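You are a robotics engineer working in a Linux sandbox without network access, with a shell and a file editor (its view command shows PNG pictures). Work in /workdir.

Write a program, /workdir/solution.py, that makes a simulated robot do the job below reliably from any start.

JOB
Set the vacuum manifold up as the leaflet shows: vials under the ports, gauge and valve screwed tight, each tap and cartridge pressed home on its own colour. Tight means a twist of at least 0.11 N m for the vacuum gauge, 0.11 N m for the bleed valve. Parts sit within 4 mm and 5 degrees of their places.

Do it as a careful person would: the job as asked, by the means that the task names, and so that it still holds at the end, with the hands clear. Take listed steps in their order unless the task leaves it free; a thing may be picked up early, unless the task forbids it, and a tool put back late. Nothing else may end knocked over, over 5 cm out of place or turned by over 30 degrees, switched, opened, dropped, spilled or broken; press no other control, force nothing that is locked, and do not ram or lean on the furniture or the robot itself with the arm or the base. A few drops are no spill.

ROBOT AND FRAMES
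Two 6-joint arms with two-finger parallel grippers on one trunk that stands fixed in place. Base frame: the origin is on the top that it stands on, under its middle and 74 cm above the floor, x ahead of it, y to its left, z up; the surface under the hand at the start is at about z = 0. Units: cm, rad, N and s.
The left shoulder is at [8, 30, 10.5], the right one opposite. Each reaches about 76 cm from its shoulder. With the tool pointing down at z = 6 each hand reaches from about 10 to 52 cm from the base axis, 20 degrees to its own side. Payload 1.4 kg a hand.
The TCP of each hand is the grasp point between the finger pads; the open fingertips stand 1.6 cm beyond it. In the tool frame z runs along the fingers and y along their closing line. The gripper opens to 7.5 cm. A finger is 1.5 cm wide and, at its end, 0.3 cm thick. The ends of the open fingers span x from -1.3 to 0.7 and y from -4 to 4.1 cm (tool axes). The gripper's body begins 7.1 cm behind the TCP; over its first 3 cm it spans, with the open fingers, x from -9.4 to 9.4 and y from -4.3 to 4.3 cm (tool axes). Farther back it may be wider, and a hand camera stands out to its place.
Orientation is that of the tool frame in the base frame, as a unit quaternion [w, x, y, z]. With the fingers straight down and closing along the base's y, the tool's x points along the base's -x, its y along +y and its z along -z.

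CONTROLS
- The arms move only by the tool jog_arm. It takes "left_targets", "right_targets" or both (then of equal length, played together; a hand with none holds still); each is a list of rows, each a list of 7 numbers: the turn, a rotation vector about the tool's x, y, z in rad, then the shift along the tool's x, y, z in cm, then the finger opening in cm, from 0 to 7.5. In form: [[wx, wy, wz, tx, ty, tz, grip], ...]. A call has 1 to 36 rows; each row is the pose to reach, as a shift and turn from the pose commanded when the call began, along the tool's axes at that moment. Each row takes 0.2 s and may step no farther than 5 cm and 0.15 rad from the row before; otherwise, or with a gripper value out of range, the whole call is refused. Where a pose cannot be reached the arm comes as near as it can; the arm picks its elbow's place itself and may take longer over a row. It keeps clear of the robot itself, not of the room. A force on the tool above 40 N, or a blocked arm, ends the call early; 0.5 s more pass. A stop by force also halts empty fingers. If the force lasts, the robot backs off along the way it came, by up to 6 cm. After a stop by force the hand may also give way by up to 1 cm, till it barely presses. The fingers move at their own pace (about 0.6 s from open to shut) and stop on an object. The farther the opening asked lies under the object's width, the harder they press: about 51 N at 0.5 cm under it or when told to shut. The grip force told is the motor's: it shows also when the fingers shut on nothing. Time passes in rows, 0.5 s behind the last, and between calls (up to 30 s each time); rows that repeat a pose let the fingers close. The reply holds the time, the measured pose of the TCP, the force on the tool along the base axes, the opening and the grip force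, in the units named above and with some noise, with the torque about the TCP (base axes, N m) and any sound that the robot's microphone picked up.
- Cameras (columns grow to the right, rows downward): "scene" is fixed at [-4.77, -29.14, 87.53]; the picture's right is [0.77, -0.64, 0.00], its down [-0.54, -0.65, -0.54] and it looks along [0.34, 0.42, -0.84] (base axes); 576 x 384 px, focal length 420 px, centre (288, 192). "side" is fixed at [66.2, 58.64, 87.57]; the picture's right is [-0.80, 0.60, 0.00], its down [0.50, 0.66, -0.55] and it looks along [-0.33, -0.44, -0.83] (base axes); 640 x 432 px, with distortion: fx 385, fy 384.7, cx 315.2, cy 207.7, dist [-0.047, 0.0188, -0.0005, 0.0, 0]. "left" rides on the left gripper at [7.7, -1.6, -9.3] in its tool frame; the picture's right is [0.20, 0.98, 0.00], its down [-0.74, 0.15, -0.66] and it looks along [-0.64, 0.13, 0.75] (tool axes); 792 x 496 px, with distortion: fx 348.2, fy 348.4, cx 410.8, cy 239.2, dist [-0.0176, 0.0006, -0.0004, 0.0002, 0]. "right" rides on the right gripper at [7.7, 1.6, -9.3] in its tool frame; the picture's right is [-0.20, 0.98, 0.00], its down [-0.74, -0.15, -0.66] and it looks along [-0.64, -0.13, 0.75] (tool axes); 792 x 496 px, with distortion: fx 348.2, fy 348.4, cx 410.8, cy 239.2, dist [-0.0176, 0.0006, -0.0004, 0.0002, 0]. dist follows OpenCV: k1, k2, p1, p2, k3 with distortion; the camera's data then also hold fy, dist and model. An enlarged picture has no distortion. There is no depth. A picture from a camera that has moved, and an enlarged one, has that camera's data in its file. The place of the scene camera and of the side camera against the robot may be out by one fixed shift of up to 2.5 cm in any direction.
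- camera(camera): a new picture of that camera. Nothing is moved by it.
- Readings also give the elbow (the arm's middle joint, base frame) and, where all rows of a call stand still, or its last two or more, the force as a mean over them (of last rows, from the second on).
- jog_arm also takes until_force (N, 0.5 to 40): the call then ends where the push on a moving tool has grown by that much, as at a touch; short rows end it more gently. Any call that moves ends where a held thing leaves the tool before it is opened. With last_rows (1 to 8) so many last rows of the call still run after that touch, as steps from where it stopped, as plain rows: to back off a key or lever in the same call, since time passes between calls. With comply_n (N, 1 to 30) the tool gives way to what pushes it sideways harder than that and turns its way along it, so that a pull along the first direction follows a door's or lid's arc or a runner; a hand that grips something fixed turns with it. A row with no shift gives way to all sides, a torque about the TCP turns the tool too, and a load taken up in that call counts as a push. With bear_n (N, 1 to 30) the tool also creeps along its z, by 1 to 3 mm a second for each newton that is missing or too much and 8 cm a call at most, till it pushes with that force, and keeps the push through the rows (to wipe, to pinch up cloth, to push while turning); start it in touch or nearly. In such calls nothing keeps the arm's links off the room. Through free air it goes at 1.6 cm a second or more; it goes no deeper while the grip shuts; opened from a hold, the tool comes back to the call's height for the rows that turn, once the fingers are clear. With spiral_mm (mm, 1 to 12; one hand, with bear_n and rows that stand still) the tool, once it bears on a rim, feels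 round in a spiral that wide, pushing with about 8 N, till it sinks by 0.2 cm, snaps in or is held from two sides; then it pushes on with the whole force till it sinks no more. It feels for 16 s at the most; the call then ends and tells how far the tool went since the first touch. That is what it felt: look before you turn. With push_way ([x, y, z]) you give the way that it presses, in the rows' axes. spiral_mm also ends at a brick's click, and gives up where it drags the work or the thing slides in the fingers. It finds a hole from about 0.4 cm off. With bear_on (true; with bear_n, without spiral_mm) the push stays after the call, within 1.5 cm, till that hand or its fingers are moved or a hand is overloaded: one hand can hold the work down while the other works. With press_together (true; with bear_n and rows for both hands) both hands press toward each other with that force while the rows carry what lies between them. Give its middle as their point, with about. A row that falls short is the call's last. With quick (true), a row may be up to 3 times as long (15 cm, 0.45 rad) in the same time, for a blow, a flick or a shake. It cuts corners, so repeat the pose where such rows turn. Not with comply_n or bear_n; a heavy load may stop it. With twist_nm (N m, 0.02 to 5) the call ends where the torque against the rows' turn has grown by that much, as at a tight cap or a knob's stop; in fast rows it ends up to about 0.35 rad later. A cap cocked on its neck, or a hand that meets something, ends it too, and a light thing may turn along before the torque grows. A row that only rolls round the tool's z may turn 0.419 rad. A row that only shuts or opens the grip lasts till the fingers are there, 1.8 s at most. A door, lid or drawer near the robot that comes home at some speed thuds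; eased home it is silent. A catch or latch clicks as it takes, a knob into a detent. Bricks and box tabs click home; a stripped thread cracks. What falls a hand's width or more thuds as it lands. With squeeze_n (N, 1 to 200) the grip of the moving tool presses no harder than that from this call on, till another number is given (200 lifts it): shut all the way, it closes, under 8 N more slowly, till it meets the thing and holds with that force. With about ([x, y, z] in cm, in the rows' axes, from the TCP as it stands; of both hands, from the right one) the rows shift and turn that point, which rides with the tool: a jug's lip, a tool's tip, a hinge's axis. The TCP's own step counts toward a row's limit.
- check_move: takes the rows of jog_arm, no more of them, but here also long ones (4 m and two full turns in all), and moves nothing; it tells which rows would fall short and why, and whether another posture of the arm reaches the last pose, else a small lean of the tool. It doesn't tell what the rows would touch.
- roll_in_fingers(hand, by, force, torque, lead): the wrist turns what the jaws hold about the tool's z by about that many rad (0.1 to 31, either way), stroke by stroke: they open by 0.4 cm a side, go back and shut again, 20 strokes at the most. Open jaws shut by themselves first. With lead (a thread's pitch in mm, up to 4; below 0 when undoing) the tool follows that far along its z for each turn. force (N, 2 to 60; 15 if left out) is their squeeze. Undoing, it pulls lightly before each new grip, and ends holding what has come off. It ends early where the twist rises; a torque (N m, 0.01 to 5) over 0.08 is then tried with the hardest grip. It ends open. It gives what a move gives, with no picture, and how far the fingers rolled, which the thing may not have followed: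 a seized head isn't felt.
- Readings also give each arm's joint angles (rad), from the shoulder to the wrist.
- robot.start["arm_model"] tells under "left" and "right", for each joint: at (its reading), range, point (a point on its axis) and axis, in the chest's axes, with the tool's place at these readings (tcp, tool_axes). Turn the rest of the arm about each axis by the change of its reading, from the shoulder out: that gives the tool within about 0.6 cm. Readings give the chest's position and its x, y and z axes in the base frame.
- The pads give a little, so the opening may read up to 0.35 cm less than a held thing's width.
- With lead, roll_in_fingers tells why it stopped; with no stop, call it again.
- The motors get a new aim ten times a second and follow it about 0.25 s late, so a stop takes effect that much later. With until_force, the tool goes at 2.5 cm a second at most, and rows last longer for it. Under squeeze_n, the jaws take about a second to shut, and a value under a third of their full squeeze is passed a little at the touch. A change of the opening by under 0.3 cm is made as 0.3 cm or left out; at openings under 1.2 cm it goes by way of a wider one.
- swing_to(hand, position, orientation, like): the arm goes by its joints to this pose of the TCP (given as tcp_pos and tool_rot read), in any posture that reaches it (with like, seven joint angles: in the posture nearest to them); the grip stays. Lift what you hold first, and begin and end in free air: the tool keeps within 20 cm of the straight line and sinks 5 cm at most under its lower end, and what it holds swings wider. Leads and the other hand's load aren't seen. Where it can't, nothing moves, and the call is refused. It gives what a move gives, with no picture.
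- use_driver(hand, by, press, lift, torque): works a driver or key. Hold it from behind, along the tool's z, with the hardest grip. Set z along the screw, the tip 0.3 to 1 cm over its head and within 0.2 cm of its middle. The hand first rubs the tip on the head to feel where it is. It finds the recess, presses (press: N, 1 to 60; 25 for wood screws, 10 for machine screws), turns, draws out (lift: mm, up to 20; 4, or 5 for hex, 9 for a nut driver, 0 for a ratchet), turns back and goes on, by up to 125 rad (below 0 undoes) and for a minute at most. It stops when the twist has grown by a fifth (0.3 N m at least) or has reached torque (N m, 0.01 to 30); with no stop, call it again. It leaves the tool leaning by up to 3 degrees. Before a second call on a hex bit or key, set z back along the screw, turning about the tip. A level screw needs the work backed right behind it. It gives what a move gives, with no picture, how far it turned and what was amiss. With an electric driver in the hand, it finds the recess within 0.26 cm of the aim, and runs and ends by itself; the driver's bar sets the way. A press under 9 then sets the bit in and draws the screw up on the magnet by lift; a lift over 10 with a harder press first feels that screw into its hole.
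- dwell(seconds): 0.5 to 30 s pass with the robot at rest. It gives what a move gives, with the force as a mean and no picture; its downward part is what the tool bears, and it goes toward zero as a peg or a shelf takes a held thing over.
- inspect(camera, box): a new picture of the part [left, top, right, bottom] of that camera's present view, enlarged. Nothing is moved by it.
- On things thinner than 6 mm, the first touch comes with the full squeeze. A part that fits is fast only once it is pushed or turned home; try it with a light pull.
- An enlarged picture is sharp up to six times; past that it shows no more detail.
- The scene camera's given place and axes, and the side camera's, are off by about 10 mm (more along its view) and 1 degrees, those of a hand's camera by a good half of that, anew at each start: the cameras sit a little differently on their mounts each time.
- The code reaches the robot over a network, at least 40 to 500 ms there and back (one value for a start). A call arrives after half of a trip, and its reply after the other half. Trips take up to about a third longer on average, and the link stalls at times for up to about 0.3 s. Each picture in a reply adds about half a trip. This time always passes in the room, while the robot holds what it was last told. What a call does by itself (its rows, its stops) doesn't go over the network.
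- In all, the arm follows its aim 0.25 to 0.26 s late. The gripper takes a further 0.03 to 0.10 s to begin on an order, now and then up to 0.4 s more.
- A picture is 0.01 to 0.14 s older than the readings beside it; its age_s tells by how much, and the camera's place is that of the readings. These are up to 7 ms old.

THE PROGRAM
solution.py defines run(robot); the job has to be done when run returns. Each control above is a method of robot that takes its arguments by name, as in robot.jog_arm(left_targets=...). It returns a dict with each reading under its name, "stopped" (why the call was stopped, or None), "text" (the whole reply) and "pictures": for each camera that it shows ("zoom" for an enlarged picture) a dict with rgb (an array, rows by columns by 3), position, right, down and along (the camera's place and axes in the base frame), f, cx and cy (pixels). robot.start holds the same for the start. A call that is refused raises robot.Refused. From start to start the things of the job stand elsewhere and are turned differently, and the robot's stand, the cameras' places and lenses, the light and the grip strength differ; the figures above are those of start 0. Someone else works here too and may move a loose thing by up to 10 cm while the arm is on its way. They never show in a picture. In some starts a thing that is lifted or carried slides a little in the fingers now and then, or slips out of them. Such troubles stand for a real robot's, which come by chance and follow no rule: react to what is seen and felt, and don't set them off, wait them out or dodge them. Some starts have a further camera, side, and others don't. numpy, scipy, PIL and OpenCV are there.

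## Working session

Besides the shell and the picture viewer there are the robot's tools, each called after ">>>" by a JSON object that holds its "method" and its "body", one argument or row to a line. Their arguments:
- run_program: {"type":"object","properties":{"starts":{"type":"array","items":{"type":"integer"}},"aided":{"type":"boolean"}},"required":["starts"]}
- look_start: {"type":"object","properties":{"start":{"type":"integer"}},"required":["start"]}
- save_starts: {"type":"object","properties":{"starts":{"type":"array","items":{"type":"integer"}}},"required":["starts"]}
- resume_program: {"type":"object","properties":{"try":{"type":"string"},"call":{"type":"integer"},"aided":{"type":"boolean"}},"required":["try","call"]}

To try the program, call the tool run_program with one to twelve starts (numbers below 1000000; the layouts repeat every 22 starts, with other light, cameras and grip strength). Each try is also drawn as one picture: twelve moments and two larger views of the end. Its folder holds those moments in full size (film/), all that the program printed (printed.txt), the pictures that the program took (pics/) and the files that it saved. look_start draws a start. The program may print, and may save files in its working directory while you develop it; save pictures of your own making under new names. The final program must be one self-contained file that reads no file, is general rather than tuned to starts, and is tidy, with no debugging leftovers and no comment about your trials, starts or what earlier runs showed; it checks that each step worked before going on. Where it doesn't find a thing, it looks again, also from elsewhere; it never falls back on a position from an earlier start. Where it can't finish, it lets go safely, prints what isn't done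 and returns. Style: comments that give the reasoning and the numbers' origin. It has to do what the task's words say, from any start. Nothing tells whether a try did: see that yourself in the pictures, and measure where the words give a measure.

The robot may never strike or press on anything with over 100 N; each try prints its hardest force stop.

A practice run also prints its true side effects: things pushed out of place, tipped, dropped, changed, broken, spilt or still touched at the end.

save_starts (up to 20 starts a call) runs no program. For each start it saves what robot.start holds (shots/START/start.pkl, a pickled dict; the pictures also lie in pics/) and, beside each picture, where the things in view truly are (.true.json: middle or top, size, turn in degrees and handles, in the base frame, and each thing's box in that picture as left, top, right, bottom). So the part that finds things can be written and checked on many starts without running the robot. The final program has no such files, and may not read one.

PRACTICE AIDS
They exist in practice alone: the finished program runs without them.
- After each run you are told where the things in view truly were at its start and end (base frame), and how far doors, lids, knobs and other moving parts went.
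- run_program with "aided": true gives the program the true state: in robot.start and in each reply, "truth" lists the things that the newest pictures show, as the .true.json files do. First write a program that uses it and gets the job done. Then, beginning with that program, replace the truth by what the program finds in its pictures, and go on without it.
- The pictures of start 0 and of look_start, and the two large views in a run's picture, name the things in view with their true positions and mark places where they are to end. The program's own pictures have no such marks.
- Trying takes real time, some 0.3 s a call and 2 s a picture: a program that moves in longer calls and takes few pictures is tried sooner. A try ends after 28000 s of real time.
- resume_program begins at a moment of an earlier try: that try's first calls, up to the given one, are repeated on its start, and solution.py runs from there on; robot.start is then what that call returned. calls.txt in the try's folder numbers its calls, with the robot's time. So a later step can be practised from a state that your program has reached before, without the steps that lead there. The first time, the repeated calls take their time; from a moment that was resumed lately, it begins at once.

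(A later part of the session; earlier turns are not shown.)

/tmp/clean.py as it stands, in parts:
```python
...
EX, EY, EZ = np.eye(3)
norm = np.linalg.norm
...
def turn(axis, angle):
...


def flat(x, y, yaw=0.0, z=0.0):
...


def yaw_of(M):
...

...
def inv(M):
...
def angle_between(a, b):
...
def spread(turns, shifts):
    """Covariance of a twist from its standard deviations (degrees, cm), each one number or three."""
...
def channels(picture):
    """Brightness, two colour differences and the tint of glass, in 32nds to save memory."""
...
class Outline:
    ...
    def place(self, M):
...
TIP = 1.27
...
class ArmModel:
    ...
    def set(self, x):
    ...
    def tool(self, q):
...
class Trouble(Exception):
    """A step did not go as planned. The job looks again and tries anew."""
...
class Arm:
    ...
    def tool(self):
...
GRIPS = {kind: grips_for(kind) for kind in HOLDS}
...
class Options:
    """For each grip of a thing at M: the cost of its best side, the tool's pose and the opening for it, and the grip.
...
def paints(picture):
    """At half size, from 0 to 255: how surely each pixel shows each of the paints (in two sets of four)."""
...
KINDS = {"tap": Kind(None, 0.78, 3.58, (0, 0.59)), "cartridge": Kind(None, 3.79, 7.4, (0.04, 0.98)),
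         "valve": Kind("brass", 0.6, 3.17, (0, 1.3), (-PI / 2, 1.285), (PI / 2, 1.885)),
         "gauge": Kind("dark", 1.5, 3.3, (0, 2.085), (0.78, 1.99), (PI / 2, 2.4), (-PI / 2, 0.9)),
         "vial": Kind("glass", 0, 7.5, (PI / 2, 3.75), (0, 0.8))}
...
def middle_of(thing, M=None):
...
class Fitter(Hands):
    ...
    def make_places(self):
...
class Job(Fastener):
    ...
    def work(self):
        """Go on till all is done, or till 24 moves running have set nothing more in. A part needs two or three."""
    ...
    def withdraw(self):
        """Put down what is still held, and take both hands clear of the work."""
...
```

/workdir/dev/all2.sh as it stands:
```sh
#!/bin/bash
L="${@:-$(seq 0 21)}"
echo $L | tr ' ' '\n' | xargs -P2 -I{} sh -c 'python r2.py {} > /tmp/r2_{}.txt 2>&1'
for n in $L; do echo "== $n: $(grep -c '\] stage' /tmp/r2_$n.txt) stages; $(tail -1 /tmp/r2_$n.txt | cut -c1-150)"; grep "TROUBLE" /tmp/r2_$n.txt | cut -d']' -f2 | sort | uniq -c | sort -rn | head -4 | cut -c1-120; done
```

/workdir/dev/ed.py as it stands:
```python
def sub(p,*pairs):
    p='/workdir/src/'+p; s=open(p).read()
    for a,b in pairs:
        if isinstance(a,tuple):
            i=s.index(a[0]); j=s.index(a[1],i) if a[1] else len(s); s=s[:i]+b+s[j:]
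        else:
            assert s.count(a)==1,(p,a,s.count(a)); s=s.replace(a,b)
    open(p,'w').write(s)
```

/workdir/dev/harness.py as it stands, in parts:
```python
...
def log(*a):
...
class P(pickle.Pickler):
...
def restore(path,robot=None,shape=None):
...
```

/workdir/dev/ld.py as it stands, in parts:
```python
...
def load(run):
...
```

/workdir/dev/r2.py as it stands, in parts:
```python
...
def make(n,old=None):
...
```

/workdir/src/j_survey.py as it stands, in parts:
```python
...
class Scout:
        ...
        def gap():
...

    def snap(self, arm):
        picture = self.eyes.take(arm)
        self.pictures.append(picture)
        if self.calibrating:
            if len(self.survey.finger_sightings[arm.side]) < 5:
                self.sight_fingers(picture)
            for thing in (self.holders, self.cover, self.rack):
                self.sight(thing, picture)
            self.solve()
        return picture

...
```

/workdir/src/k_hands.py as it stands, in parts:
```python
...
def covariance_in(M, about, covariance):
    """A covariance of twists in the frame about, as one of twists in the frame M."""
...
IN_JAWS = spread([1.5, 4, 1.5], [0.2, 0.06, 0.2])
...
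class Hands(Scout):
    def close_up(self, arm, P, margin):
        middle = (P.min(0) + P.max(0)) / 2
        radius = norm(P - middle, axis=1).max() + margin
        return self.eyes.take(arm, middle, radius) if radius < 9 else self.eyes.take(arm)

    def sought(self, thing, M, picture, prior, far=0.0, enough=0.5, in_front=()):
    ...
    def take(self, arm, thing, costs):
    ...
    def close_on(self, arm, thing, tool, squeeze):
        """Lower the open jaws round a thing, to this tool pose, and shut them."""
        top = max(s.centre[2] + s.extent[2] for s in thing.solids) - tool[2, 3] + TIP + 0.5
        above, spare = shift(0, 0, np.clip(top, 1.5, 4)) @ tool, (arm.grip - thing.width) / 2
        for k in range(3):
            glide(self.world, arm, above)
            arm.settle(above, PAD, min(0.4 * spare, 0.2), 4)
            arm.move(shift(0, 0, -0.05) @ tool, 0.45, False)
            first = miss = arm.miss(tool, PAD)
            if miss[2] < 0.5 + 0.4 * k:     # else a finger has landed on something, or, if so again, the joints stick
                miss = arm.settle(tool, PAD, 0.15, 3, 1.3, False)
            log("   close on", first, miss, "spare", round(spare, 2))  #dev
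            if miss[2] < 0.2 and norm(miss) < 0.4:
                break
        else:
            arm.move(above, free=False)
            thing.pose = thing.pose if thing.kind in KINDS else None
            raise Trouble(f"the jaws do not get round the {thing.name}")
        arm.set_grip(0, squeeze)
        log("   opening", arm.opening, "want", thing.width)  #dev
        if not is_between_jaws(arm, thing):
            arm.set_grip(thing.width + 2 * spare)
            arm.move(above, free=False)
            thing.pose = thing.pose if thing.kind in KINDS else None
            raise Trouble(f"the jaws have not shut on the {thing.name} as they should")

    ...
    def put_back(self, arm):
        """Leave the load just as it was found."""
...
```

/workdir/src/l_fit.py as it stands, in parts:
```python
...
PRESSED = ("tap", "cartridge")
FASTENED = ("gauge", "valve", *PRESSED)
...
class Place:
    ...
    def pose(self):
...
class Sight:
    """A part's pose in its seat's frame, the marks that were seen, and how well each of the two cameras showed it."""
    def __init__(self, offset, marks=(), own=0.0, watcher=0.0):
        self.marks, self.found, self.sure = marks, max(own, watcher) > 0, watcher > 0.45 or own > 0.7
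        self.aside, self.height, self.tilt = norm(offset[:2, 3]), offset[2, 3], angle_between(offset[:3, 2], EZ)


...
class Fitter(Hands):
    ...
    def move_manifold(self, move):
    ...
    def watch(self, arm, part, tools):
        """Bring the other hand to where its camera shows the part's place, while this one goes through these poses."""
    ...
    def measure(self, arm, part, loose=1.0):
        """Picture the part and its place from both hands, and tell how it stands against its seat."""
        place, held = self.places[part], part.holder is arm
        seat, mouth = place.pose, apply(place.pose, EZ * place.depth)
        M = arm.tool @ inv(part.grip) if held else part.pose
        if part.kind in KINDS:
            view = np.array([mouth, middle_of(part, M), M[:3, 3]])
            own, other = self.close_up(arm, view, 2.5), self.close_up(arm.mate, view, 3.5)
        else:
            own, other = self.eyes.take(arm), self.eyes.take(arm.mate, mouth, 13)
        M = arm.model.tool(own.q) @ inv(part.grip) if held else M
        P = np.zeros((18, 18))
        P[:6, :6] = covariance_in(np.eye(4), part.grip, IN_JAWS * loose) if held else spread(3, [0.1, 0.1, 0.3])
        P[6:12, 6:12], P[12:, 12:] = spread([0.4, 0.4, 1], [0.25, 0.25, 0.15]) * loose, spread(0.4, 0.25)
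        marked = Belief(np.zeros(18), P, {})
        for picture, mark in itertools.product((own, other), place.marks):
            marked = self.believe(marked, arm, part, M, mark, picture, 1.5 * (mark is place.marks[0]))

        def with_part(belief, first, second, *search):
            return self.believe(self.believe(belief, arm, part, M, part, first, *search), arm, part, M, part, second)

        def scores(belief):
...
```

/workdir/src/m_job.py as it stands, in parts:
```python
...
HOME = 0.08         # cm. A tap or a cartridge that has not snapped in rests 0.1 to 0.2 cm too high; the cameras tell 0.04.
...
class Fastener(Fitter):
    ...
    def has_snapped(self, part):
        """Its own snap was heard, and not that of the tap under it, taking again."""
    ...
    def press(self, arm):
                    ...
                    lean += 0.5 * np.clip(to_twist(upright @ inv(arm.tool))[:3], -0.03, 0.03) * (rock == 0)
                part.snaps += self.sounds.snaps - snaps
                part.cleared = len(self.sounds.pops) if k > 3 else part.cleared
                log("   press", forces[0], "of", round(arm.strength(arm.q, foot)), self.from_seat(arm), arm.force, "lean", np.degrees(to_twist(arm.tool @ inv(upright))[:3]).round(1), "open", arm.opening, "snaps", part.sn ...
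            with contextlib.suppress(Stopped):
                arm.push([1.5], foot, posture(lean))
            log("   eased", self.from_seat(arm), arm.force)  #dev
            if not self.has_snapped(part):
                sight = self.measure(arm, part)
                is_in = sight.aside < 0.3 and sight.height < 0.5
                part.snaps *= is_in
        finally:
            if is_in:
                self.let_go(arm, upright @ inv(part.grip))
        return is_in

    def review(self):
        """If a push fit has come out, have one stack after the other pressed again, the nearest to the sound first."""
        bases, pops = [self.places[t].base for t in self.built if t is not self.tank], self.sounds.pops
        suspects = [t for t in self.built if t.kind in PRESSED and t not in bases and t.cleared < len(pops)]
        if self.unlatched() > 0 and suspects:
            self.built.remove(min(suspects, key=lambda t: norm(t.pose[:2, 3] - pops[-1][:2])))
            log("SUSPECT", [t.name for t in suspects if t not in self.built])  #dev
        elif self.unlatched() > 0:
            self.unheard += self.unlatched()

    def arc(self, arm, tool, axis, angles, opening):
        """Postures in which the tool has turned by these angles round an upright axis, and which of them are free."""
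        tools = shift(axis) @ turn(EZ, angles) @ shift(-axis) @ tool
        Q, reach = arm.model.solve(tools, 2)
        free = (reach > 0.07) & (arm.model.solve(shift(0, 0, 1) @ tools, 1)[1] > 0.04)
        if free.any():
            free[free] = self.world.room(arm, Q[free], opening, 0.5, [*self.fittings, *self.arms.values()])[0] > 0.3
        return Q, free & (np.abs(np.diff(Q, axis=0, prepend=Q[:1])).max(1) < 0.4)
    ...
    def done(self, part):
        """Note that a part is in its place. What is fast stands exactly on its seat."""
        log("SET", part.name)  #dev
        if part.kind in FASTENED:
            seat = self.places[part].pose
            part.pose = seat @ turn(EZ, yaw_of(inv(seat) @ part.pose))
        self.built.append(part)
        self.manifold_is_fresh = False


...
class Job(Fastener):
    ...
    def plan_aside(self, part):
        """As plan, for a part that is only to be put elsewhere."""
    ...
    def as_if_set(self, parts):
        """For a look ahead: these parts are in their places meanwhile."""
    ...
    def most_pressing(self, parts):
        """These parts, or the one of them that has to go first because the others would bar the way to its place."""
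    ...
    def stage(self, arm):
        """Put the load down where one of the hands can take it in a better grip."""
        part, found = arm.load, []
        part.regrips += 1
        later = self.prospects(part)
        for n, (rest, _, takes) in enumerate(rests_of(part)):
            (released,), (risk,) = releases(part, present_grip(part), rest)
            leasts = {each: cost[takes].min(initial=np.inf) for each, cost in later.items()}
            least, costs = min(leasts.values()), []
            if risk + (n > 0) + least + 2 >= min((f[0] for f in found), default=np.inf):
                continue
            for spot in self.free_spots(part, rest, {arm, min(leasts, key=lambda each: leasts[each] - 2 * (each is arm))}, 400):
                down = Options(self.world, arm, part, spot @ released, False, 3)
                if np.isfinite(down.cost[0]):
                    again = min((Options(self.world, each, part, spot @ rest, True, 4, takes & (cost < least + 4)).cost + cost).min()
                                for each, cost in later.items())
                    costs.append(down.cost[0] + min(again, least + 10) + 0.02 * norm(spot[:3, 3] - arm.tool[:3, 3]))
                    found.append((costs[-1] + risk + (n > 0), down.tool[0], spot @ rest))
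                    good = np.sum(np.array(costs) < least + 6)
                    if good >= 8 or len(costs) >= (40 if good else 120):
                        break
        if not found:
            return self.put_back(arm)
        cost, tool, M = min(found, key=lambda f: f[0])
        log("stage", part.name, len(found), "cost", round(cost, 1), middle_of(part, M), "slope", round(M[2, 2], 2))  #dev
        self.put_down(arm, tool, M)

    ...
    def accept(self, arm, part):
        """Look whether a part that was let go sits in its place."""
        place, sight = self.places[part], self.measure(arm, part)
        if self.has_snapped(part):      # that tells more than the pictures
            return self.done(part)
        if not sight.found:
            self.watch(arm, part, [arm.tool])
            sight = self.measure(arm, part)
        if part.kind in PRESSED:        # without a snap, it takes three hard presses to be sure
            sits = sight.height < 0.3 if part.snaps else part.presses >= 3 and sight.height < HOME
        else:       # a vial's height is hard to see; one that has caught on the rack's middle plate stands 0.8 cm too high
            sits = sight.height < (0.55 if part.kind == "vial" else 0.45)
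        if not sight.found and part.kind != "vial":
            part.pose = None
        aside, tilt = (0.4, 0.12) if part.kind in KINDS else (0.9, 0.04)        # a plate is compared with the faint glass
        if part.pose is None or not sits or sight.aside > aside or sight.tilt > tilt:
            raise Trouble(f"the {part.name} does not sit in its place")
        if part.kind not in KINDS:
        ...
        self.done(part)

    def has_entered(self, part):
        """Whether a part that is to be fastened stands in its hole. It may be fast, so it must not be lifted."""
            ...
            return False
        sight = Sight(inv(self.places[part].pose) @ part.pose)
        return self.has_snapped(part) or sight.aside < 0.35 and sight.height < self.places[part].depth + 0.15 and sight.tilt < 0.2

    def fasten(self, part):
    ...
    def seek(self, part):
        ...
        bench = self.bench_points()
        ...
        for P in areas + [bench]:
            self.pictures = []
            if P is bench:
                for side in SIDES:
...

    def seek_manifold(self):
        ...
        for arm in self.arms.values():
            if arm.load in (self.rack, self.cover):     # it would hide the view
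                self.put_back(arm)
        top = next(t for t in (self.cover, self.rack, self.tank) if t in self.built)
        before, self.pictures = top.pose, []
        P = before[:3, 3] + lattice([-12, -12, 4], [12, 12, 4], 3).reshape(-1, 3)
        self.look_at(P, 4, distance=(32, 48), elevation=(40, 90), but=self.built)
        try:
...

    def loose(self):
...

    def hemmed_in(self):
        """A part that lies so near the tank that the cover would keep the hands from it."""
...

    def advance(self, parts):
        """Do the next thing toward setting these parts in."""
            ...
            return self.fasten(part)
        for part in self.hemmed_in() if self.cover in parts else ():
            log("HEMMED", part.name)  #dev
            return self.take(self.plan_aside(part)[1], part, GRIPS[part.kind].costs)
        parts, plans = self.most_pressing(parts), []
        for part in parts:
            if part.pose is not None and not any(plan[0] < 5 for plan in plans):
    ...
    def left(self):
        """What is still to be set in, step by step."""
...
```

View /workdir/v/a.png

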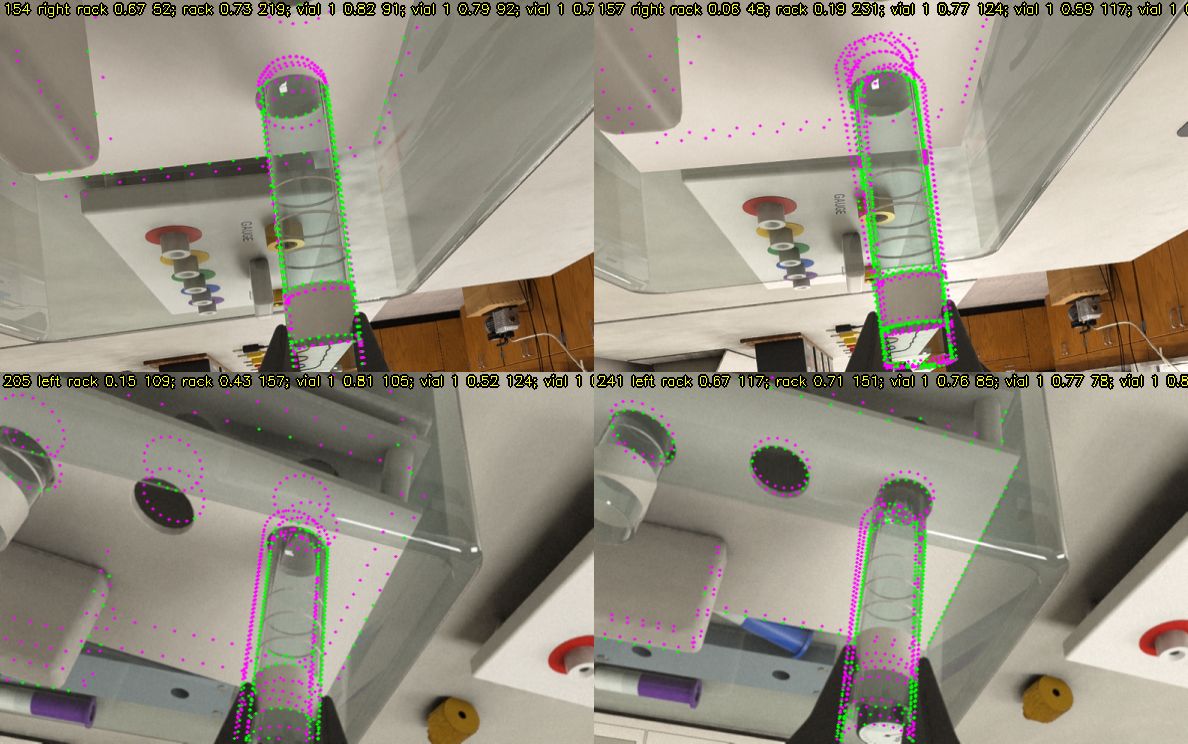

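```bash
cd /workdir/dev; sed -n 178,232p ../runs/017_start77/log.txt | cut -c1-200 | grep -v "post\|paint"; echo; sed -n 436,447p ../runs/017_start77/log.txt | cut -c1-200
```

```text
[431 t1036 c429 p112] SET gauge
[433 t1040 c430 p112] PLAN valve 25.2
[435 t1044 c430 p113] take valve right slant 120 width 1.5 open 2.3 askew 13 score 0.84 80 moved [0.07 0.08 0.06] at [51.69 -1.2   1.22]
[443 t1055 c430 p113]    close on [ 0.11 -0.07  0.27] [0.07 0.15 0.13] spare 0.4
[444 t1056 c430 p113]    opening 2.42 want 2.64
[446 t1058 c430 p114]    in hand 0.66 73 [-0.1  -1.5   0.4   0.63 -0.05  0.09] opening 2.4
[446 t1058 c430 p114] stage valve 40 cost 12.1 [23.33 -3.12  1.3 ] slope 0.0
[448 t1065 c430 p115]    in hand 0.71 73 [-0.1   0.2   0.2   0.07  0.02 -0.12] opening 2.4
[451 t1071 c431 p115] PLAN valve 10.8
[455 t1085 c431 p116] take valve left slant 42 width 2.64 open 4.4 askew 0 score 0.93 69 moved [ 0.23  0.23 -0.03] at [23.33 -3.12  1.3 ]
[460 t1092 c431 p116]    close on [ 0.01 -0.04  0.11] [-0.03 -0.07  0.09] spare 0.9
[461 t1094 c431 p116]    opening 2.33 want 2.64
[463 t1095 c431 p117]    in hand 0.76 45 [-0.1   2.5  -0.    0.09  0.02  0.14] opening 2.33
[463 t1095 c431 p117] stage valve 8 cost 15.6 [46.15 45.18  1.3 ] slope 0.0
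[465 t1103 c431 p118]    in hand 0.86 43 [ 0.    3.2  -0.   -0.06  0.    0.1 ] opening 2.33
[468 t1109 c432 p118] PLAN valve 13.8
[471 t1113 c432 p119] take valve left slant 42 width 2.64 open 4.4 askew 0 score 0.75 69 moved [ 0.2   0.05 -0.01] at [46.15 45.18  1.3 ]
[476 t1120 c432 p119]    close on [-0.01  0.07  0.14] [-0.02 -0.12 -0.02] spare 0.25
[477 t1121 c432 p119]    opening 2.28 want 2.64
[479 t1123 c432 p120]    in hand 0.64 47 [ 0.    0.8  -0.1   0.04 -0.01  0.25] opening 2.28
[479 t1123 c432 p120] stage valve 16 cost 3.9 [46.91 31.34  1.89] slope 1.0
[481 t1130 c433 p121]    in hand 0.64 45 [-0.3   2.   -0.1  -0.04  0.03  0.11] opening 2.3
[484 t1136 c433 p121] PLAN valve 1.8
[487 t1144 c433 p122] take valve left slant 20 width 2.64 open 4.4 askew 0 score 1.0 76 moved [0.18 0.25 0.01] at [46.91 31.34  1.89]
[493 t1153 c433 p122]    close on [0.23 0.05 0.06] [-0.29  0.01 -0.02] spare 0.9
[494 t1155 c433 p122]    opening 0.0 want 2.64
[496 t1158 c433 p122] TROUBLE the jaws have not shut on the valve as they should
[496 t1158 c433 p122] PLAN valve 1.9
[498 t1161 c434 p123] take valve left slant 20 width 2.64 open 4.4 askew 0 score 0.0 75 moved [ 0.  0. -0.] at [47.1  31.59  1.89]
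[498 t1161 c434 p123] TROUBLE the valve is not where it was seen
[505 t1174 c434 p126] parts [] 0
[505 t1174 c435 p126] PLAN valve 30.5
[508 t1184 c435 p127] take valve left slant 55 width 2.64 open 4.4 askew 0 score 0.94 53 moved [-0.01 -0.02  0.03] at [47.53 37.01  1.22]
[514 t1192 c435 p127]    close on [-0.06  0.12 -0.1 ] [ 0.2  -0.01  0.21] spare 0.9
[520 t1200 c435 p127]    close on [ 0.17 -0.12  0.34] [ 0.09  0.03 -0.05] spare 0.9
[521 t1201 c435 p127]    opening 2.33 want 2.64
[523 t1203 c435 p128]    in hand 1.0 35 [-0.1  -0.9   0.1   0.08  0.03  0.01] opening 2.33
[523 t1203 c435 p128] stage valve 9 cost 20.8 [38.41 44.11  1.3 ] slope 0.0
[525 t1209 c435 p129]    in hand 1.0 35 [-0.   -0.    0.1   0.01  0.01 -0.01] opening 2.33
[528 t1215 c435 p129] PLAN valve 19.8
[531 t1220 c435 p130] take valve left slant 42 width 2.64 open 4.4 askew 0 score 0.83 60 moved [-0.23  0.07 -0.07] at [38.41 44.11  1.3 ]
[533 t1224 c435 p130]    close on [ 0.06  0.03 -0.05] [ 0.06  0.03 -0.05] spare 0.9
[534 t1226 c435 p130]    opening 2.28 want 2.64
[536 t1228 c435 p131]    in hand 0.98 47 [-0.2   3.1  -0.3   0.09  0.02  0.19] opening 2.28
[536 t1228 c436 p131] stage valve 19 cost 3.8 [41.27 51.3   1.89] slope 1.0
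[538 t1236 c436 p132]    in hand 0.93 45 [-0.5   0.5   0.2  -0.08  0.03  0.12] opening 2.28
[541 t1242 c436 p132] PLAN valve 1.8
[544 t1249 c436 p133] take valve left slant 20 width 2.64 open 4.4 askew 0 score 0.99 76 moved [ 0.19 -0.19  0.  ] at [41.27 51.3   1.89]

[916 t1881 c456 p230] SET red tap
[916 t1881 c458 p230] PLAN red cartridge 3.7
[919 t1895 c458 p231] take red cartridge right slant 42 width 1.6 open 2.1 askew 0 score 0.9 99 moved [ 0.39 -0.22 -0.02] at [40.54 20.49  0.95]
[919 t1895 c458 p231]    paint 0.5
[925 t1903 c458 p231]    close on [0.08 0.55 0.86] [0.08 0.55 0.86] spare 0.25
[932 t1911 c458 p231]    close on [0.72 0.99 1.75] [0.72 0.99 1.75] spare 0.25
[944 t1924 c458 p231]    close on [0.07 0.27 0.93] [0.15 0.16 0.4 ] spare 0.25
[945 t1926 c458 p231] TROUBLE the jaws do not get round the red cartridge
[945 t1926 c459 p231] PLAN red cartridge 4.6
[948 t1938 c459 p232] take red cartridge left slant 55 width 1.6 open 2.1 askew 0 score 0.81 114 moved [-0.05  0.51 -0.01] at [40.93 20.26  0.93]
[948 t1938 c459 p232]    paint 0.51
[952 t1944 c459 p232]    close on [-0.03  0.07  0.07] [-0.03  0.07  0.07] spare 0.25
```

```bash
cd /workdir/dev; for s in 67 70 71 73 74 76; do echo == $s; grep "TROUBLE\|SUSPECT\|HEMMED" ../runs/017_start$s/log.txt | cut -c1-170 | head -14; done
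```

```text
== 67
[501 t1232 c462 p130] TROUBLE the left arm stopped: stopped in row 3 (left hand): the held thing left the tool; the commanded pose is now the measured one
[744 t1740 c479 p185] TROUBLE the jaws have not shut on the blue tap as they should
[885 t2011 c488 p215] TROUBLE the jaws do not get round the yellow cartridge
== 70
[617 t1287 c461 p157] TROUBLE the jaws do not get round the red tap
[733 t1460 c469 p192] TROUBLE the purple tap does not go in
[754 t1492 c471 p199] TROUBLE the left arm stopped: short by 0.4 cm and 0.0 rad
[765 t1522 c472 p200] TROUBLE the left arm stopped: short by 1.1 cm and 0.017 rad
[778 t1544 c473 p201] TROUBLE the jaws have not shut on the blue tap as they should
[790 t1566 c473 p202] TROUBLE the jaws have not shut on the blue tap as they should
[793 t1576 c474 p203] TROUBLE the blue tap is not where it was seen
== 71
[203 t417 c39 p65] TROUBLE the right arm stopped: stopped in row 1 (right hand): the held thing left the tool; the commanded pose is now the measured one
[588 t1333 c471 p151] TROUBLE the left arm stopped: stopped in row 5 (left hand): the held thing left the tool; the commanded pose is now the measured one
[730 t1562 c480 p188] TROUBLE the left arm stopped: stopped in row 4 (left hand): the held thing left the tool; the commanded pose is now the measured one
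[834 t1734 c485 p210] TROUBLE the purple tap does not go in
[897 t1812 c491 p231] TROUBLE the purple tap does not go in
[994 t1964 c497 p258] TROUBLE the purple tap does not go in
[1012 t2008 c499 p260] TROUBLE the jaws have not shut on the purple tap as they should
[1199 t2323 c511 p311] TROUBLE the purple cartridge is not where it was seen
== 73
[673 t1514 c464 p177] TROUBLE the right arm cannot reach there
[686 t1552 c465 p179] TROUBLE the yellow tap is not where it was seen
[731 t1618 c469 p191] TROUBLE the left arm cannot reach there
== 74
[309 t710 c61 p100] TROUBLE the cover does not go in
[478 t1293 c478 p139] TROUBLE the jaws do not get round the valve
[678 t1746 c489 p186] TROUBLE the jaws have not shut on the red tap as they should
[874 t2172 c501 p229] TROUBLE the jaws do not get round the purple cartridge
== 76
[115 t271 c38 p45] TROUBLE the manifold is not where it was seen
[789 t1666 c448 p212] TROUBLE the jaws do not get round the yellow cartridge
[947 t1969 c465 p256] TROUBLE no grip on the purple cartridge
[958 t2016 c466 p259] TROUBLE no grip on the purple cartridge
[967 t2044 c467 p262] TROUBLE no grip on the purple cartridge
[977 t2080 c468 p265] TROUBLE no grip on the purple cartridge
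[984 t2098 c469 p268] TROUBLE no grip on the purple cartridge
[991 t2118 c471 p271] TROUBLE no grip on the purple cartridge
[998 t2134 c472 p274] TROUBLE no grip on the purple cartridge
[1005 t2153 c473 p277] TROUBLE no grip on the purple cartridge
[1013 t2178 c474 p280] TROUBLE no grip on the purple cartridge
[1021 t2200 c475 p283] TROUBLE no grip on the purple cartridge
[1029 t2224 c477 p286] TROUBLE no grip on the purple cartridge
[1037 t2247 c478 p289] TROUBLE no grip on the purple cartridge
```

```bash
cd /workdir/src; cat > /tmp/e1.py <<'E'
import sys; sys.path.insert(0,'/workdir/dev')
from ed import sub
sub('k_hands.py',
("""        radius = norm(P - middle, axis=1).max() + margin
""","""        radius = norm(P - middle, axis=1).max() + margin
        self.forget_pictures()
"""),
("""        top = max(s.centre[2] + s.extent[2] for s in thing.solids) - tool[2, 3] + TIP + 0.5
        above, spare""","""        beside = [s for s in self.holders.solids if s.gap(tool[:3, 3]) < 3.5]       # a finger could land on these
        top = max(s.centre[2] + s.extent[2] for s in thing.solids + beside) - tool[2, 3] + TIP + 0.5
        above, spare"""))
sub('j_survey.py',
("""    def snap(self, arm):
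""","""    def forget_pictures(self):
        \"\"\"Things move, so each search starts from new pictures; and each picture takes 5 MB while it is worked on.\"\"\"
        self.pictures, self.sighted = [], set()
        channels.cache_clear()
        paints.cache_clear()

    def snap(self, arm):
"""))
sub('l_fit.py',
("""        self.aside, self.height, self.tilt = norm(offset[:2, 3]), offset[2, 3], angle_between(offset[:3, 2], EZ)
""","""        self.aside, self.height = norm(offset[:2, 3]), offset[2, 3]
        self.tilt, self.turn = angle_between(offset[:3, 2], EZ), abs(yaw_of(offset))
"""),
("""        P[:6, :6] = covariance_in(np.eye(4), part.grip, IN_JAWS * loose) if held else spread(3, [0.1, 0.1, 0.3])
""","""        standing = spread(3 if part.kind in KINDS else 1.2, [0.1, 0.1, 0.3])
        P[:6, :6] = covariance_in(np.eye(4), part.grip, IN_JAWS * loose) if held else standing
"""),
("""            own, other = self.eyes.take(arm), self.eyes.take(arm.mate, mouth, 13)
""","""            own, other = self.eyes.take(arm), self.eyes.take(arm.mate, mouth, 13)
"""))
sub('m_job.py',
(("""        place, sight = self.places[part], self.measure(arm, part)
        if self.has_snapped(part):      # that""","    def has_entered"),
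'''        sight = self.measure(arm, part)
        if self.has_snapped(part):      # that tells more than the pictures
            return self.done(part)
        if not sight.found:
            self.watch(arm, part, [arm.tool])
            sight = self.measure(arm, part)
        if part.kind in PRESSED:        # without a snap, it takes three hard presses to be sure
            sits = sight.height < 0.3 if part.snaps else part.presses >= 3 and sight.height < HOME
        else:       # a vial's height is hard to see; one that has caught on the rack's middle plate stands 0.8 cm too high
            sits = sight.height < 0.55 if part.kind == "vial" else self.lies_in_place(part)
        # A plate is not lifted out again on the word of two pictures: a search from more sides is to tell.
        if not sight.found and part.kind != "vial" or not sits and part.kind not in KINDS:
            part.pose = None
        if part.pose is None or not sits or part.kind in KINDS and (sight.aside > 0.4 or sight.tilt > 0.12):
            raise Trouble(f"the {part.name} does not sit in its place")
        self.done(part)

    def lies_in_place(self, part):
        """Whether a plate does. It is compared with the faint glass, and the rack is seen through that too."""
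        if part.pose is None or part.kind in KINDS:
            return False
        sight, (height, tilt) = Sight(inv(self.places[part].pose) @ part.pose), (0.7, 0.07) if part is self.rack else (0.45, 0.04)
        return sight.aside < 0.9 and sight.turn < 0.1 and sight.height < height and sight.tilt < tilt

'''),
('''        """Note that a part is in its place. What is fast stands exactly on its seat."""
        log("SET", part.name)  #dev
        if part.kind in FASTENED:
            seat = self.places[part].pose
            part.pose = seat @ turn(EZ, yaw_of(inv(seat) @ part.pose))
''','''        """Note that a part is in its place. What is fast stands exactly on its seat, and a plate tells best where the tank is."""
        log("SET", part.name)  #dev
        seat = self.places[part].pose
        if part.kind in FASTENED:
            part.pose = seat @ turn(EZ, yaw_of(inv(seat) @ part.pose))
        elif part.kind not in KINDS:
            self.move_manifold(flat(*part.pose[:2, 3], yaw_of(part.pose)) @ inv(flat(*seat[:2, 3], yaw_of(seat))))
            if angle_between(part.pose[:3, 2], seat[:3, 2]) > 0.03:
                part.pose = self.places[part].pose
'''),
("""            self.pictures = []
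            if P is bench:""","""            self.forget_pictures()
            if P is bench:"""),
("""            if arm.load in (self.rack, self.cover):     # it would hide the view
                self.put_back(arm)
        top = next(t for t in (self.cover, self.rack, self.tank) if t in self.built)
        before, self.pictures = top.pose, []
""","""            if arm.load in (self.rack, self.cover):     # it would hide the view
                (self.put_back if norm((arm.load.pose - self.tank.pose)[:2, 3]) > 12 else self.stage)(arm)
        top = next(t for t in (self.cover, self.rack, self.tank) if t in self.built)
        before = top.pose
        self.forget_pictures()
"""),
(("    def hemmed_in(self):","    def advance"),
'''    def earlier(self, part):
        """What may still be set in before this part."""
        steps = self.left()
        return [t for step in steps[:1 + [part in step for step in steps].index(True)] for t in step if t is not part]

    def hemmed_in(self):
        """The parts that lie so near the tank that what is built on it would keep the hands from them."""
        found = []
        for part in self.loose():
            if part.kind in FASTENED and part.regrips < 3 and min(s.gap(middle_of(part)) for s in self.tank.solids) < 18:
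                with self.as_if_set(self.earlier(part)):
                    cost = self.plan_aside(part)[0]
                found += [part] * bool(cost > 5.5 and self.plan_aside(part)[0] < cost - 2)
        return found

'''),
("""        for part in self.hemmed_in() if self.cover in parts else ():
            log("HEMMED", part.name)  #dev
            return self.take(self.plan_aside(part)[1], part, GRIPS[part.kind].costs)
        parts, plans = self.most_pressing(parts), []
""","""        for part in filter(self.lies_in_place, parts):
            return self.done(part)
        hemmed = self.hemmed_in() if self.cover in parts + self.built else []
        parts, plans = self.most_pressing(parts), []
        for part in hemmed:
            log("HEMMED", part.name, part in parts)  #dev
            if part not in parts:
                arm = self.plan_aside(part)[1]
                self.take(arm, part, GRIPS[part.kind].costs)
                return self.stage(arm)
        parts = hemmed or parts
"""),
("""                    again = min((Options(self.world, each, part, spot @ rest, True, 4, takes & (cost < least + 4)).cost + cost).min()
                                for each, cost in later.items())
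""","""                    with self.as_if_set(self.earlier(part) if part.kind in FASTENED else []):
                        again = min((Options(self.world, each, part, spot @ rest, True, 4, takes & (cost < least + 4)).cost + cost).min()
                                    for each, cost in later.items())
"""))
E
python /tmp/e1.py; grep -n "def as_if_set" -A14 m_job.py; grep -n "self.pictures" *.py; sed -n 1,20p e_world.py
```

```text
267:    def as_if_set(self, parts):
268-        """For a look ahead: these parts are in their places meanwhile."""
269-        before, built = [(part.pose, part.last_pose) for part in parts], self.built
270-        for part in parts:
271-            part.pose, self.built = self.places[part].pose, self.built + [part]
272-        try:
273-            yield
274-        finally:
275-            self.built = built
276-            for part, poses in zip(parts, before):
277-                part.pose, part.last_pose = poses
278-
279-    def effort(self, part):
280-        """What it would cost to set a part in that lay in the open: 1 to 5 where its place is in good reach."""
281-        return min(cost[rests_of(part)[0][2]].min() for cost in self.prospects(part).values())
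j_survey.py:21:        self.pictures, self.sighted, self.calibrating = [], set(), True
j_survey.py:69:        self.pictures, self.sighted = [], set()
j_survey.py:75:        self.pictures.append(picture)
j_survey.py:125:        for picture in self.pictures:
j_survey.py:187:        had = [sights(p.side, p.pose[None]) for p in self.pictures]
j_survey.py:209:        return [View(p, self.world.screens(p, but)) for p in self.pictures]
j_survey.py:249:                for picture in self.pictures:
j_survey.py:291:        for picture in self.pictures:
from d_calib import *  #dev


# ======================================================================================
# The things on the bench, the hand as a cloud of balls, and the room between them
# ======================================================================================

class Thing:
    """Something on the bench. pose is None while it is not known where it is."""

    def __init__(self, name, shape, kind=None, colour=None):
        self.name, self.shape, self.kind, self.colour = name, shape, kind or name, colour
        self.holder = self.grip = None      # the arm that has it, and the tool's pose in the thing's frame
        self.width = 0.0                    # between the jaws that hold it
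        self.misses = 0                     # tries to set it in, since it was taken up
        self.presses = self.snaps = 0       # tries to push it home, and the snaps that were heard in them
        self.cleared = 0                    # so many pops had been heard when it was last pushed with full force
        self.regrips = 0                    # times that it was put down on the way
        self.pose = self.mark = self.last_pose = None
        self.failed = []                    # hands and tool poses with which a try went wrong
```

```bash
cd /workdir/src; cat > /tmp/e2.py <<'E'
import sys; sys.path.insert(0,'/workdir/dev')
from ed import sub
sub('m_job.py',
("""            if angle_between(part.pose[:3, 2], seat[:3, 2]) > 0.03:
""","""            sight = Sight(inv(self.places[part].pose) @ part.pose)
            if sight.tilt > 0.03 or abs(sight.height) > 0.45:       # the tank leaves it no room for that
"""),
("""                    with self.as_if_set(self.earlier(part) if part.kind in FASTENED else []):
                        again = min((Options(self.world, each, part, spot @ rest, True, 4, takes & (cost < least + 4)).cost + cost).min()
                                    for each, cost in later.items())
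""","""                    again = 0
                    for ahead in [[]] + [self.earlier(part)] * self.is_near_tank(part, spot):
                        with self.as_if_set(ahead):
                            again = max(again, min((Options(self.world, each, part, spot @ rest, True, 4, takes & (cost < least + 4))
                                                    .cost + cost).min() for each, cost in later.items()))
"""),
("""    def hemmed_in(self):
""","""    def is_near_tank(self, part, M):
        \"\"\"Whether what is still to be built on the tank could be in the way of a hand that takes the part from M.\"\"\"
        return bool(part.kind in FASTENED and min(s.gap(M[:3, 3]) for s in self.tank.solids) < 18)

    def hemmed_in(self):
"""),
("""            if part.kind in FASTENED and part.regrips < 3 and min(s.gap(middle_of(part)) for s in self.tank.solids) < 18:
""","""            if self.is_near_tank(part, part.pose) and part.regrips < 3:
"""))
E
python /tmp/e2.py; cd ../dev; cat > t8.py <<'E'
from harness import *
from m_job import *
import glob,time
fs=sorted(glob.glob('../runs/017_start76/s[0-9]*.pkl'),key=lambda f:int(f.split('/s')[-1][:-4]))
last=None
for f in fs:
    c=int(f.split('/s')[-1][:-4])
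    if c>950: break
    S=restore(f); S.make_places()
    if len(S.built)==last or len(S.built)<7 or any(a.load for a in S.arms.values()): continue
    last=len(S.built)
    t=time.time(); h=S.hemmed_in(); t=time.time()-t
    p=S.cartridges[-1]
    print(c,len(S.built),[x.name for x in h],round(t,1),'now',round(S.plan_aside(p)[0],1))
E
python t8.py
```

```text
307 7 ['purple cartridge'] 0.9 now 4.2
336 8 ['purple cartridge'] 0.9 now 4.5
431 9 ['purple cartridge'] 0.8 now 4.8
559 10 ['purple cartridge'] 0.7 now 4.7
599 11 ['purple cartridge'] 0.7 now 4.8
629 12 ['purple cartridge'] 0.6 now 4.8
678 13 ['purple cartridge'] 0.5 now 4.9
733 14 ['purple cartridge'] 0.5 now 4.7
777 15 ['purple cartridge'] 0.5 now 4.8
826 16 ['purple cartridge'] 0.5 now 4.6
867 17 ['purple cartridge'] 0.4 now 4.5
905 18 ['purple cartridge'] 0.4 now 4.6Traceback (most recent call last):
  File "/workdir/dev/t8.py", line 14, in <module>
    print(c,len(S.built),[x.name for x in h],round(t,1),'now',round(S.plan_aside(p)[0],1))
                                                                    ~~~~~~~~~~~~^^^
  File "/workdir/src/m_job.py", line 265, in plan_aside
    return self.plan(part, {arm: GRIPS[part.kind].costs for arm in self.arms.values()})
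           ~~~~~~~~~^^^^^^^^^^^^^^^^^^^^^^^^^^^^^^^^^^^^^^^^^^^^^^^^^^^^^^^^^^^^^^^^^^^
  File "/workdir/src/m_job.py", line 261, in plan
    return min(((self.best_grip(arm, part, later).cost, arm, later) for arm, later in costs.items()), key=lambda plan: plan[0])
  File "/workdir/src/m_job.py", line 261, in <genexpr>
    return min(((self.best_grip(arm, part, later).cost, arm, later) for arm, later in costs.items()), key=lambda plan: plan[0])
                 ~~~~~~~~~~~~~~^^^^^^^^^^^^^^^^^^
  File "/workdir/src/k_hands.py", line 88, in best_grip
    options = Options(self.world, arm, thing, thing.pose, True, lift, np.isfinite(costs), extra, askew)
  File "/workdir/src/g_plan.py", line 223, in __init__
    level = np.arctan2(M[2, 1], M[2, 0]) if len(grips.turns) > 1 else 0     # a lying part's side that is up
                       ~^^^^^^
TypeError: 'NoneType' object is not subscriptable
```

```bash
cd /workdir/dev; for n in $(seq 0 21); do cp /tmp/r2_$n.txt /tmp/old_r2_$n.txt; done; time ./all2.sh; grep -c HEMMED /tmp/r2_*.txt | tr '\n' ' '
```

```text
== 0: 11 stages; [587 t994 c34 p178] END []
== 1: 8 stages; [572 t948 c35 p169] END []
== 2: 5 stages; [517 t874 c28 p160] END []
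== 3: 9 stages; [566 t977 c38 p174] END []
== 4: 5 stages; [516 t847 c32 p162] END []
== 5: 5 stages; [503 t836 c31 p160] END []
== 6: 8 stages; [551 t946 c32 p170] END []
== 7: 5 stages; [508 t873 c29 p158] END []
== 8: 8 stages; [550 t914 c28 p167] END []
== 9: 5 stages; [498 t850 c29 p158] END []
== 10: 9 stages; [564 t952 c49 p170] END []
== 11: 10 stages; [574 t956 c36 p175] END []
== 12: 5 stages; [500 t848 c25 p158] END []
== 13: 9 stages; [553 t971 c38 p170] END []
== 14: 6 stages; [533 t898 c35 p169] END []
== 15: 5 stages; [516 t869 c37 p160] END []
== 16: 9 stages; [571 t1018 c40 p170] END []
== 17: 11 stages; [607 t1063 c48 p178] END []
== 18: 7 stages; [550 t990 c44 p166] END []
== 19: 9 stages; [571 t1002 c37 p170] END []
== 20: 6 stages; [532 t945 c38 p161] END []
== 21: 4 stages; [485 t779 c29 p155] END []
/tmp/r2_0.txt:0 /tmp/r2_1.txt:0 /tmp/r2_10.txt:0 /tmp/r2_11.txt:0 /tmp/r2_12.txt:1 /tmp/r2_13.txt:0 /tmp/r2_14.txt:0 /tmp/r2_15.txt:1 /tmp/r2_16.txt:0 /tmp/r2_17.txt:0 /tmp/r2_18.txt:0 /tmp/r2_19.txt:0 /tmp/r2_2.txt:1 /tmp/r2_20.txt:0 /tmp/r2_21.txt:0 /tmp/r2_3.txt:0 /tmp/r2_4.txt:0 /tmp/r2_5.txt:0 /tmp/r2_6.txt:0 /tmp/r2_7.txt:0 /tmp/r2_8.txt:0 /tmp/r2_9.txt:0 real	6m35.440s
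user	12m13.929s
sys	0m41.360s
```

```bash
cd /workdir/dev; cat > t8.py <<'E'
from r2 import *
old=restore('../runs/017_start76/s307.pkl')
S=make(10,old); S.tank_is_settled=True
S.built=[S.world.things[t.name] for t in old.built]
S.work(); S.withdraw(); log('END',[p.name for x in S.steps() for p in x if p not in S.built])
E
python t8.py > /tmp/o.txt 2>&1; grep "HEMM\|stage\|SET\|TROUBLE\|END\|PLAN" /tmp/o.txt | cut -c1-120 | head -60; grep -h HEMMED -A3 /tmp/r2_{2,12,15}.txt | cut -c1-160
```

```text
[2 t0 c1 p0] HEMMED purple cartridge False
[11 t16 c2 p2] stage purple cartridge 8 cost 3.0 [49.26 56.88  0.98] slope 0.04
[16 t27 c3 p3] PLAN cover 3.0
[38 t63 c3 p11] SET cover
[38 t63 c4 p11] PLAN gauge 1.6
[59 t103 c5 p17] SET gauge
[59 t103 c5 p17] PLAN valve 6.5
[69 t114 c6 p19] stage valve 13 cost 2.8 [24.57 38.09  1.3 ] slope 0.0
[74 t126 c7 p20] PLAN valve 1.8
[97 t176 c7 p26] SET valve
[97 t176 c9 p26] PLAN red tap 5.0
[120 t216 c10 p34] SET red tap
[120 t216 c11 p34] PLAN purple tap 9.8
[128 t235 c11 p36] stage purple tap 25 cost 6.5 [26.39 58.8   0.59] slope 0.0
[134 t248 c13 p37] PLAN purple tap 4.6
[158 t285 c13 p45] SET purple tap
[158 t285 c14 p45] PLAN yellow tap 10.5
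[166 t300 c15 p47] stage yellow tap 12 cost 5.8 [24.97 51.47  0.59] slope 0.0
[171 t309 c16 p48] PLAN yellow tap 4.4
[193 t339 c16 p56] SET yellow tap
[193 t339 c17 p56] PLAN green tap 12.4
[200 t349 c17 p58] stage green tap 26 cost 6.0 [ 14.26 -15.4    0.59] slope 0.0
[206 t362 c18 p59] PLAN green tap 4.6
[233 t414 c18 p67] SET green tap
[233 t414 c19 p67] PLAN blue tap 14.2
[242 t437 c19 p69] stage blue tap 9 cost 6.2 [ 23.25 -13.17   0.59] slope 0.0
[247 t447 c20 p70] PLAN blue tap 5.0
[275 t489 c20 p78] SET blue tap
[275 t489 c22 p78] PLAN yellow cartridge 7.5
[284 t505 c23 p80] stage yellow cartridge 31 cost 4.5 [ 23.94 -20.3    0.98] slope 0.04
[289 t516 c25 p81] PLAN yellow cartridge 3.0
[312 t551 c25 p89] SET yellow cartridge
[312 t551 c26 p89] PLAN green cartridge 8.2
[319 t559 c27 p91] stage green cartridge 20 cost 3.8 [ 21.53 -11.15   0.98] slope 0.04
[324 t568 c28 p92] PLAN green cartridge 2.8
[350 t612 c29 p100] SET green cartridge
[350 t612 c30 p100] PLAN red cartridge 8.2
[358 t624 c30 p102] stage red cartridge 9 cost 3.5 [36.85 39.51  0.98] slope 0.04
[363 t634 c31 p103] PLAN red cartridge 2.4
[385 t668 c32 p111] SET red cartridge
[385 t668 c32 p111] PLAN blue cartridge 9.0
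[395 t690 c33 p113] stage blue cartridge 9 cost 4.6 [33.98 50.18  0.98] slope 0.04
[401 t704 c34 p114] PLAN blue cartridge 2.8
[426 t742 c34 p122] SET blue cartridge
[426 t742 c34 p122] PLAN purple cartridge 10.8
[434 t754 c35 p124] stage purple cartridge 19 cost 4.3 [19.15 67.46  0.98] slope 0.04
[439 t766 c35 p125] PLAN purple cartridge 2.9
[461 t797 c36 p133] SET purple cartridge
[463 t808 c36 p133] END []
[134 t199 c6 p45] HEMMED green tap False
[137 t205 c6 p46] take green tap right slant 90 width 1.12 open 2.9 askew 0 score 0.9 100 moved [0. 0. 0.] at [36.87 -9.37  0.51]
[137 t205 c6 p46]    paint 1
[140 t209 c6 p46]    close on [ 0.07 -0.09 -0.04] [ 0.07 -0.09 -0.04] spare 0.9
--
[135 t204 c6 p43] HEMMED blue tap False
[139 t214 c6 p44] take blue tap left slant 90 width 1.12 open 1.6 askew 0 score 0.9 100 moved [0. 0. 0.] at [36.44  6.18  0.56]
[139 t214 c6 p44]    paint 1
[141 t217 c6 p44]    close on [ 0.   -0.01 -0.05] [ 0.   -0.01 -0.05] spare 0.25
--
[143 t215 c7 p45] HEMMED valve False
[147 t231 c7 p46] take valve left slant 90 width 2.64 open 3.1 askew 19 score 0.9 100 moved [0. 0. 0.] at [16.3  23.62  1.21]
[147 t231 c7 p46]    paint None
[149 t235 c7 p46]    close on [ 0.02 -0.01 -0.03] [ 0.02 -0.01 -0.03] spare 0.25
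```

```bash
cd /workdir/dev; python build.py dev; cp ../solution.py ../old/b018.py; rm -rf ../old/src018; cp -r ../src ../old/src018
cat > mon.sh <<'E'
#!/bin/bash
while true; do echo "$(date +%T) $(free -m | awk 'NR==2{print "used",$3,"avail",$7}') | $(ps -eo rss,comm --sort=-rss | awk 'NR>1&&NR<15{printf "%d ",$1/1024}')"; sleep 60; done
E
chmod +x mon.sh; nohup setsid ./mon.sh > /tmp/mon.txt 2>&1 &
sleep 1; cd /workdir; python -c "import solution; print('ok')"; df -h /workdir | tail -1
```

```text
twice: set() lines 3603
ok
/dev/vda        252G   17G   65G  21% /
```

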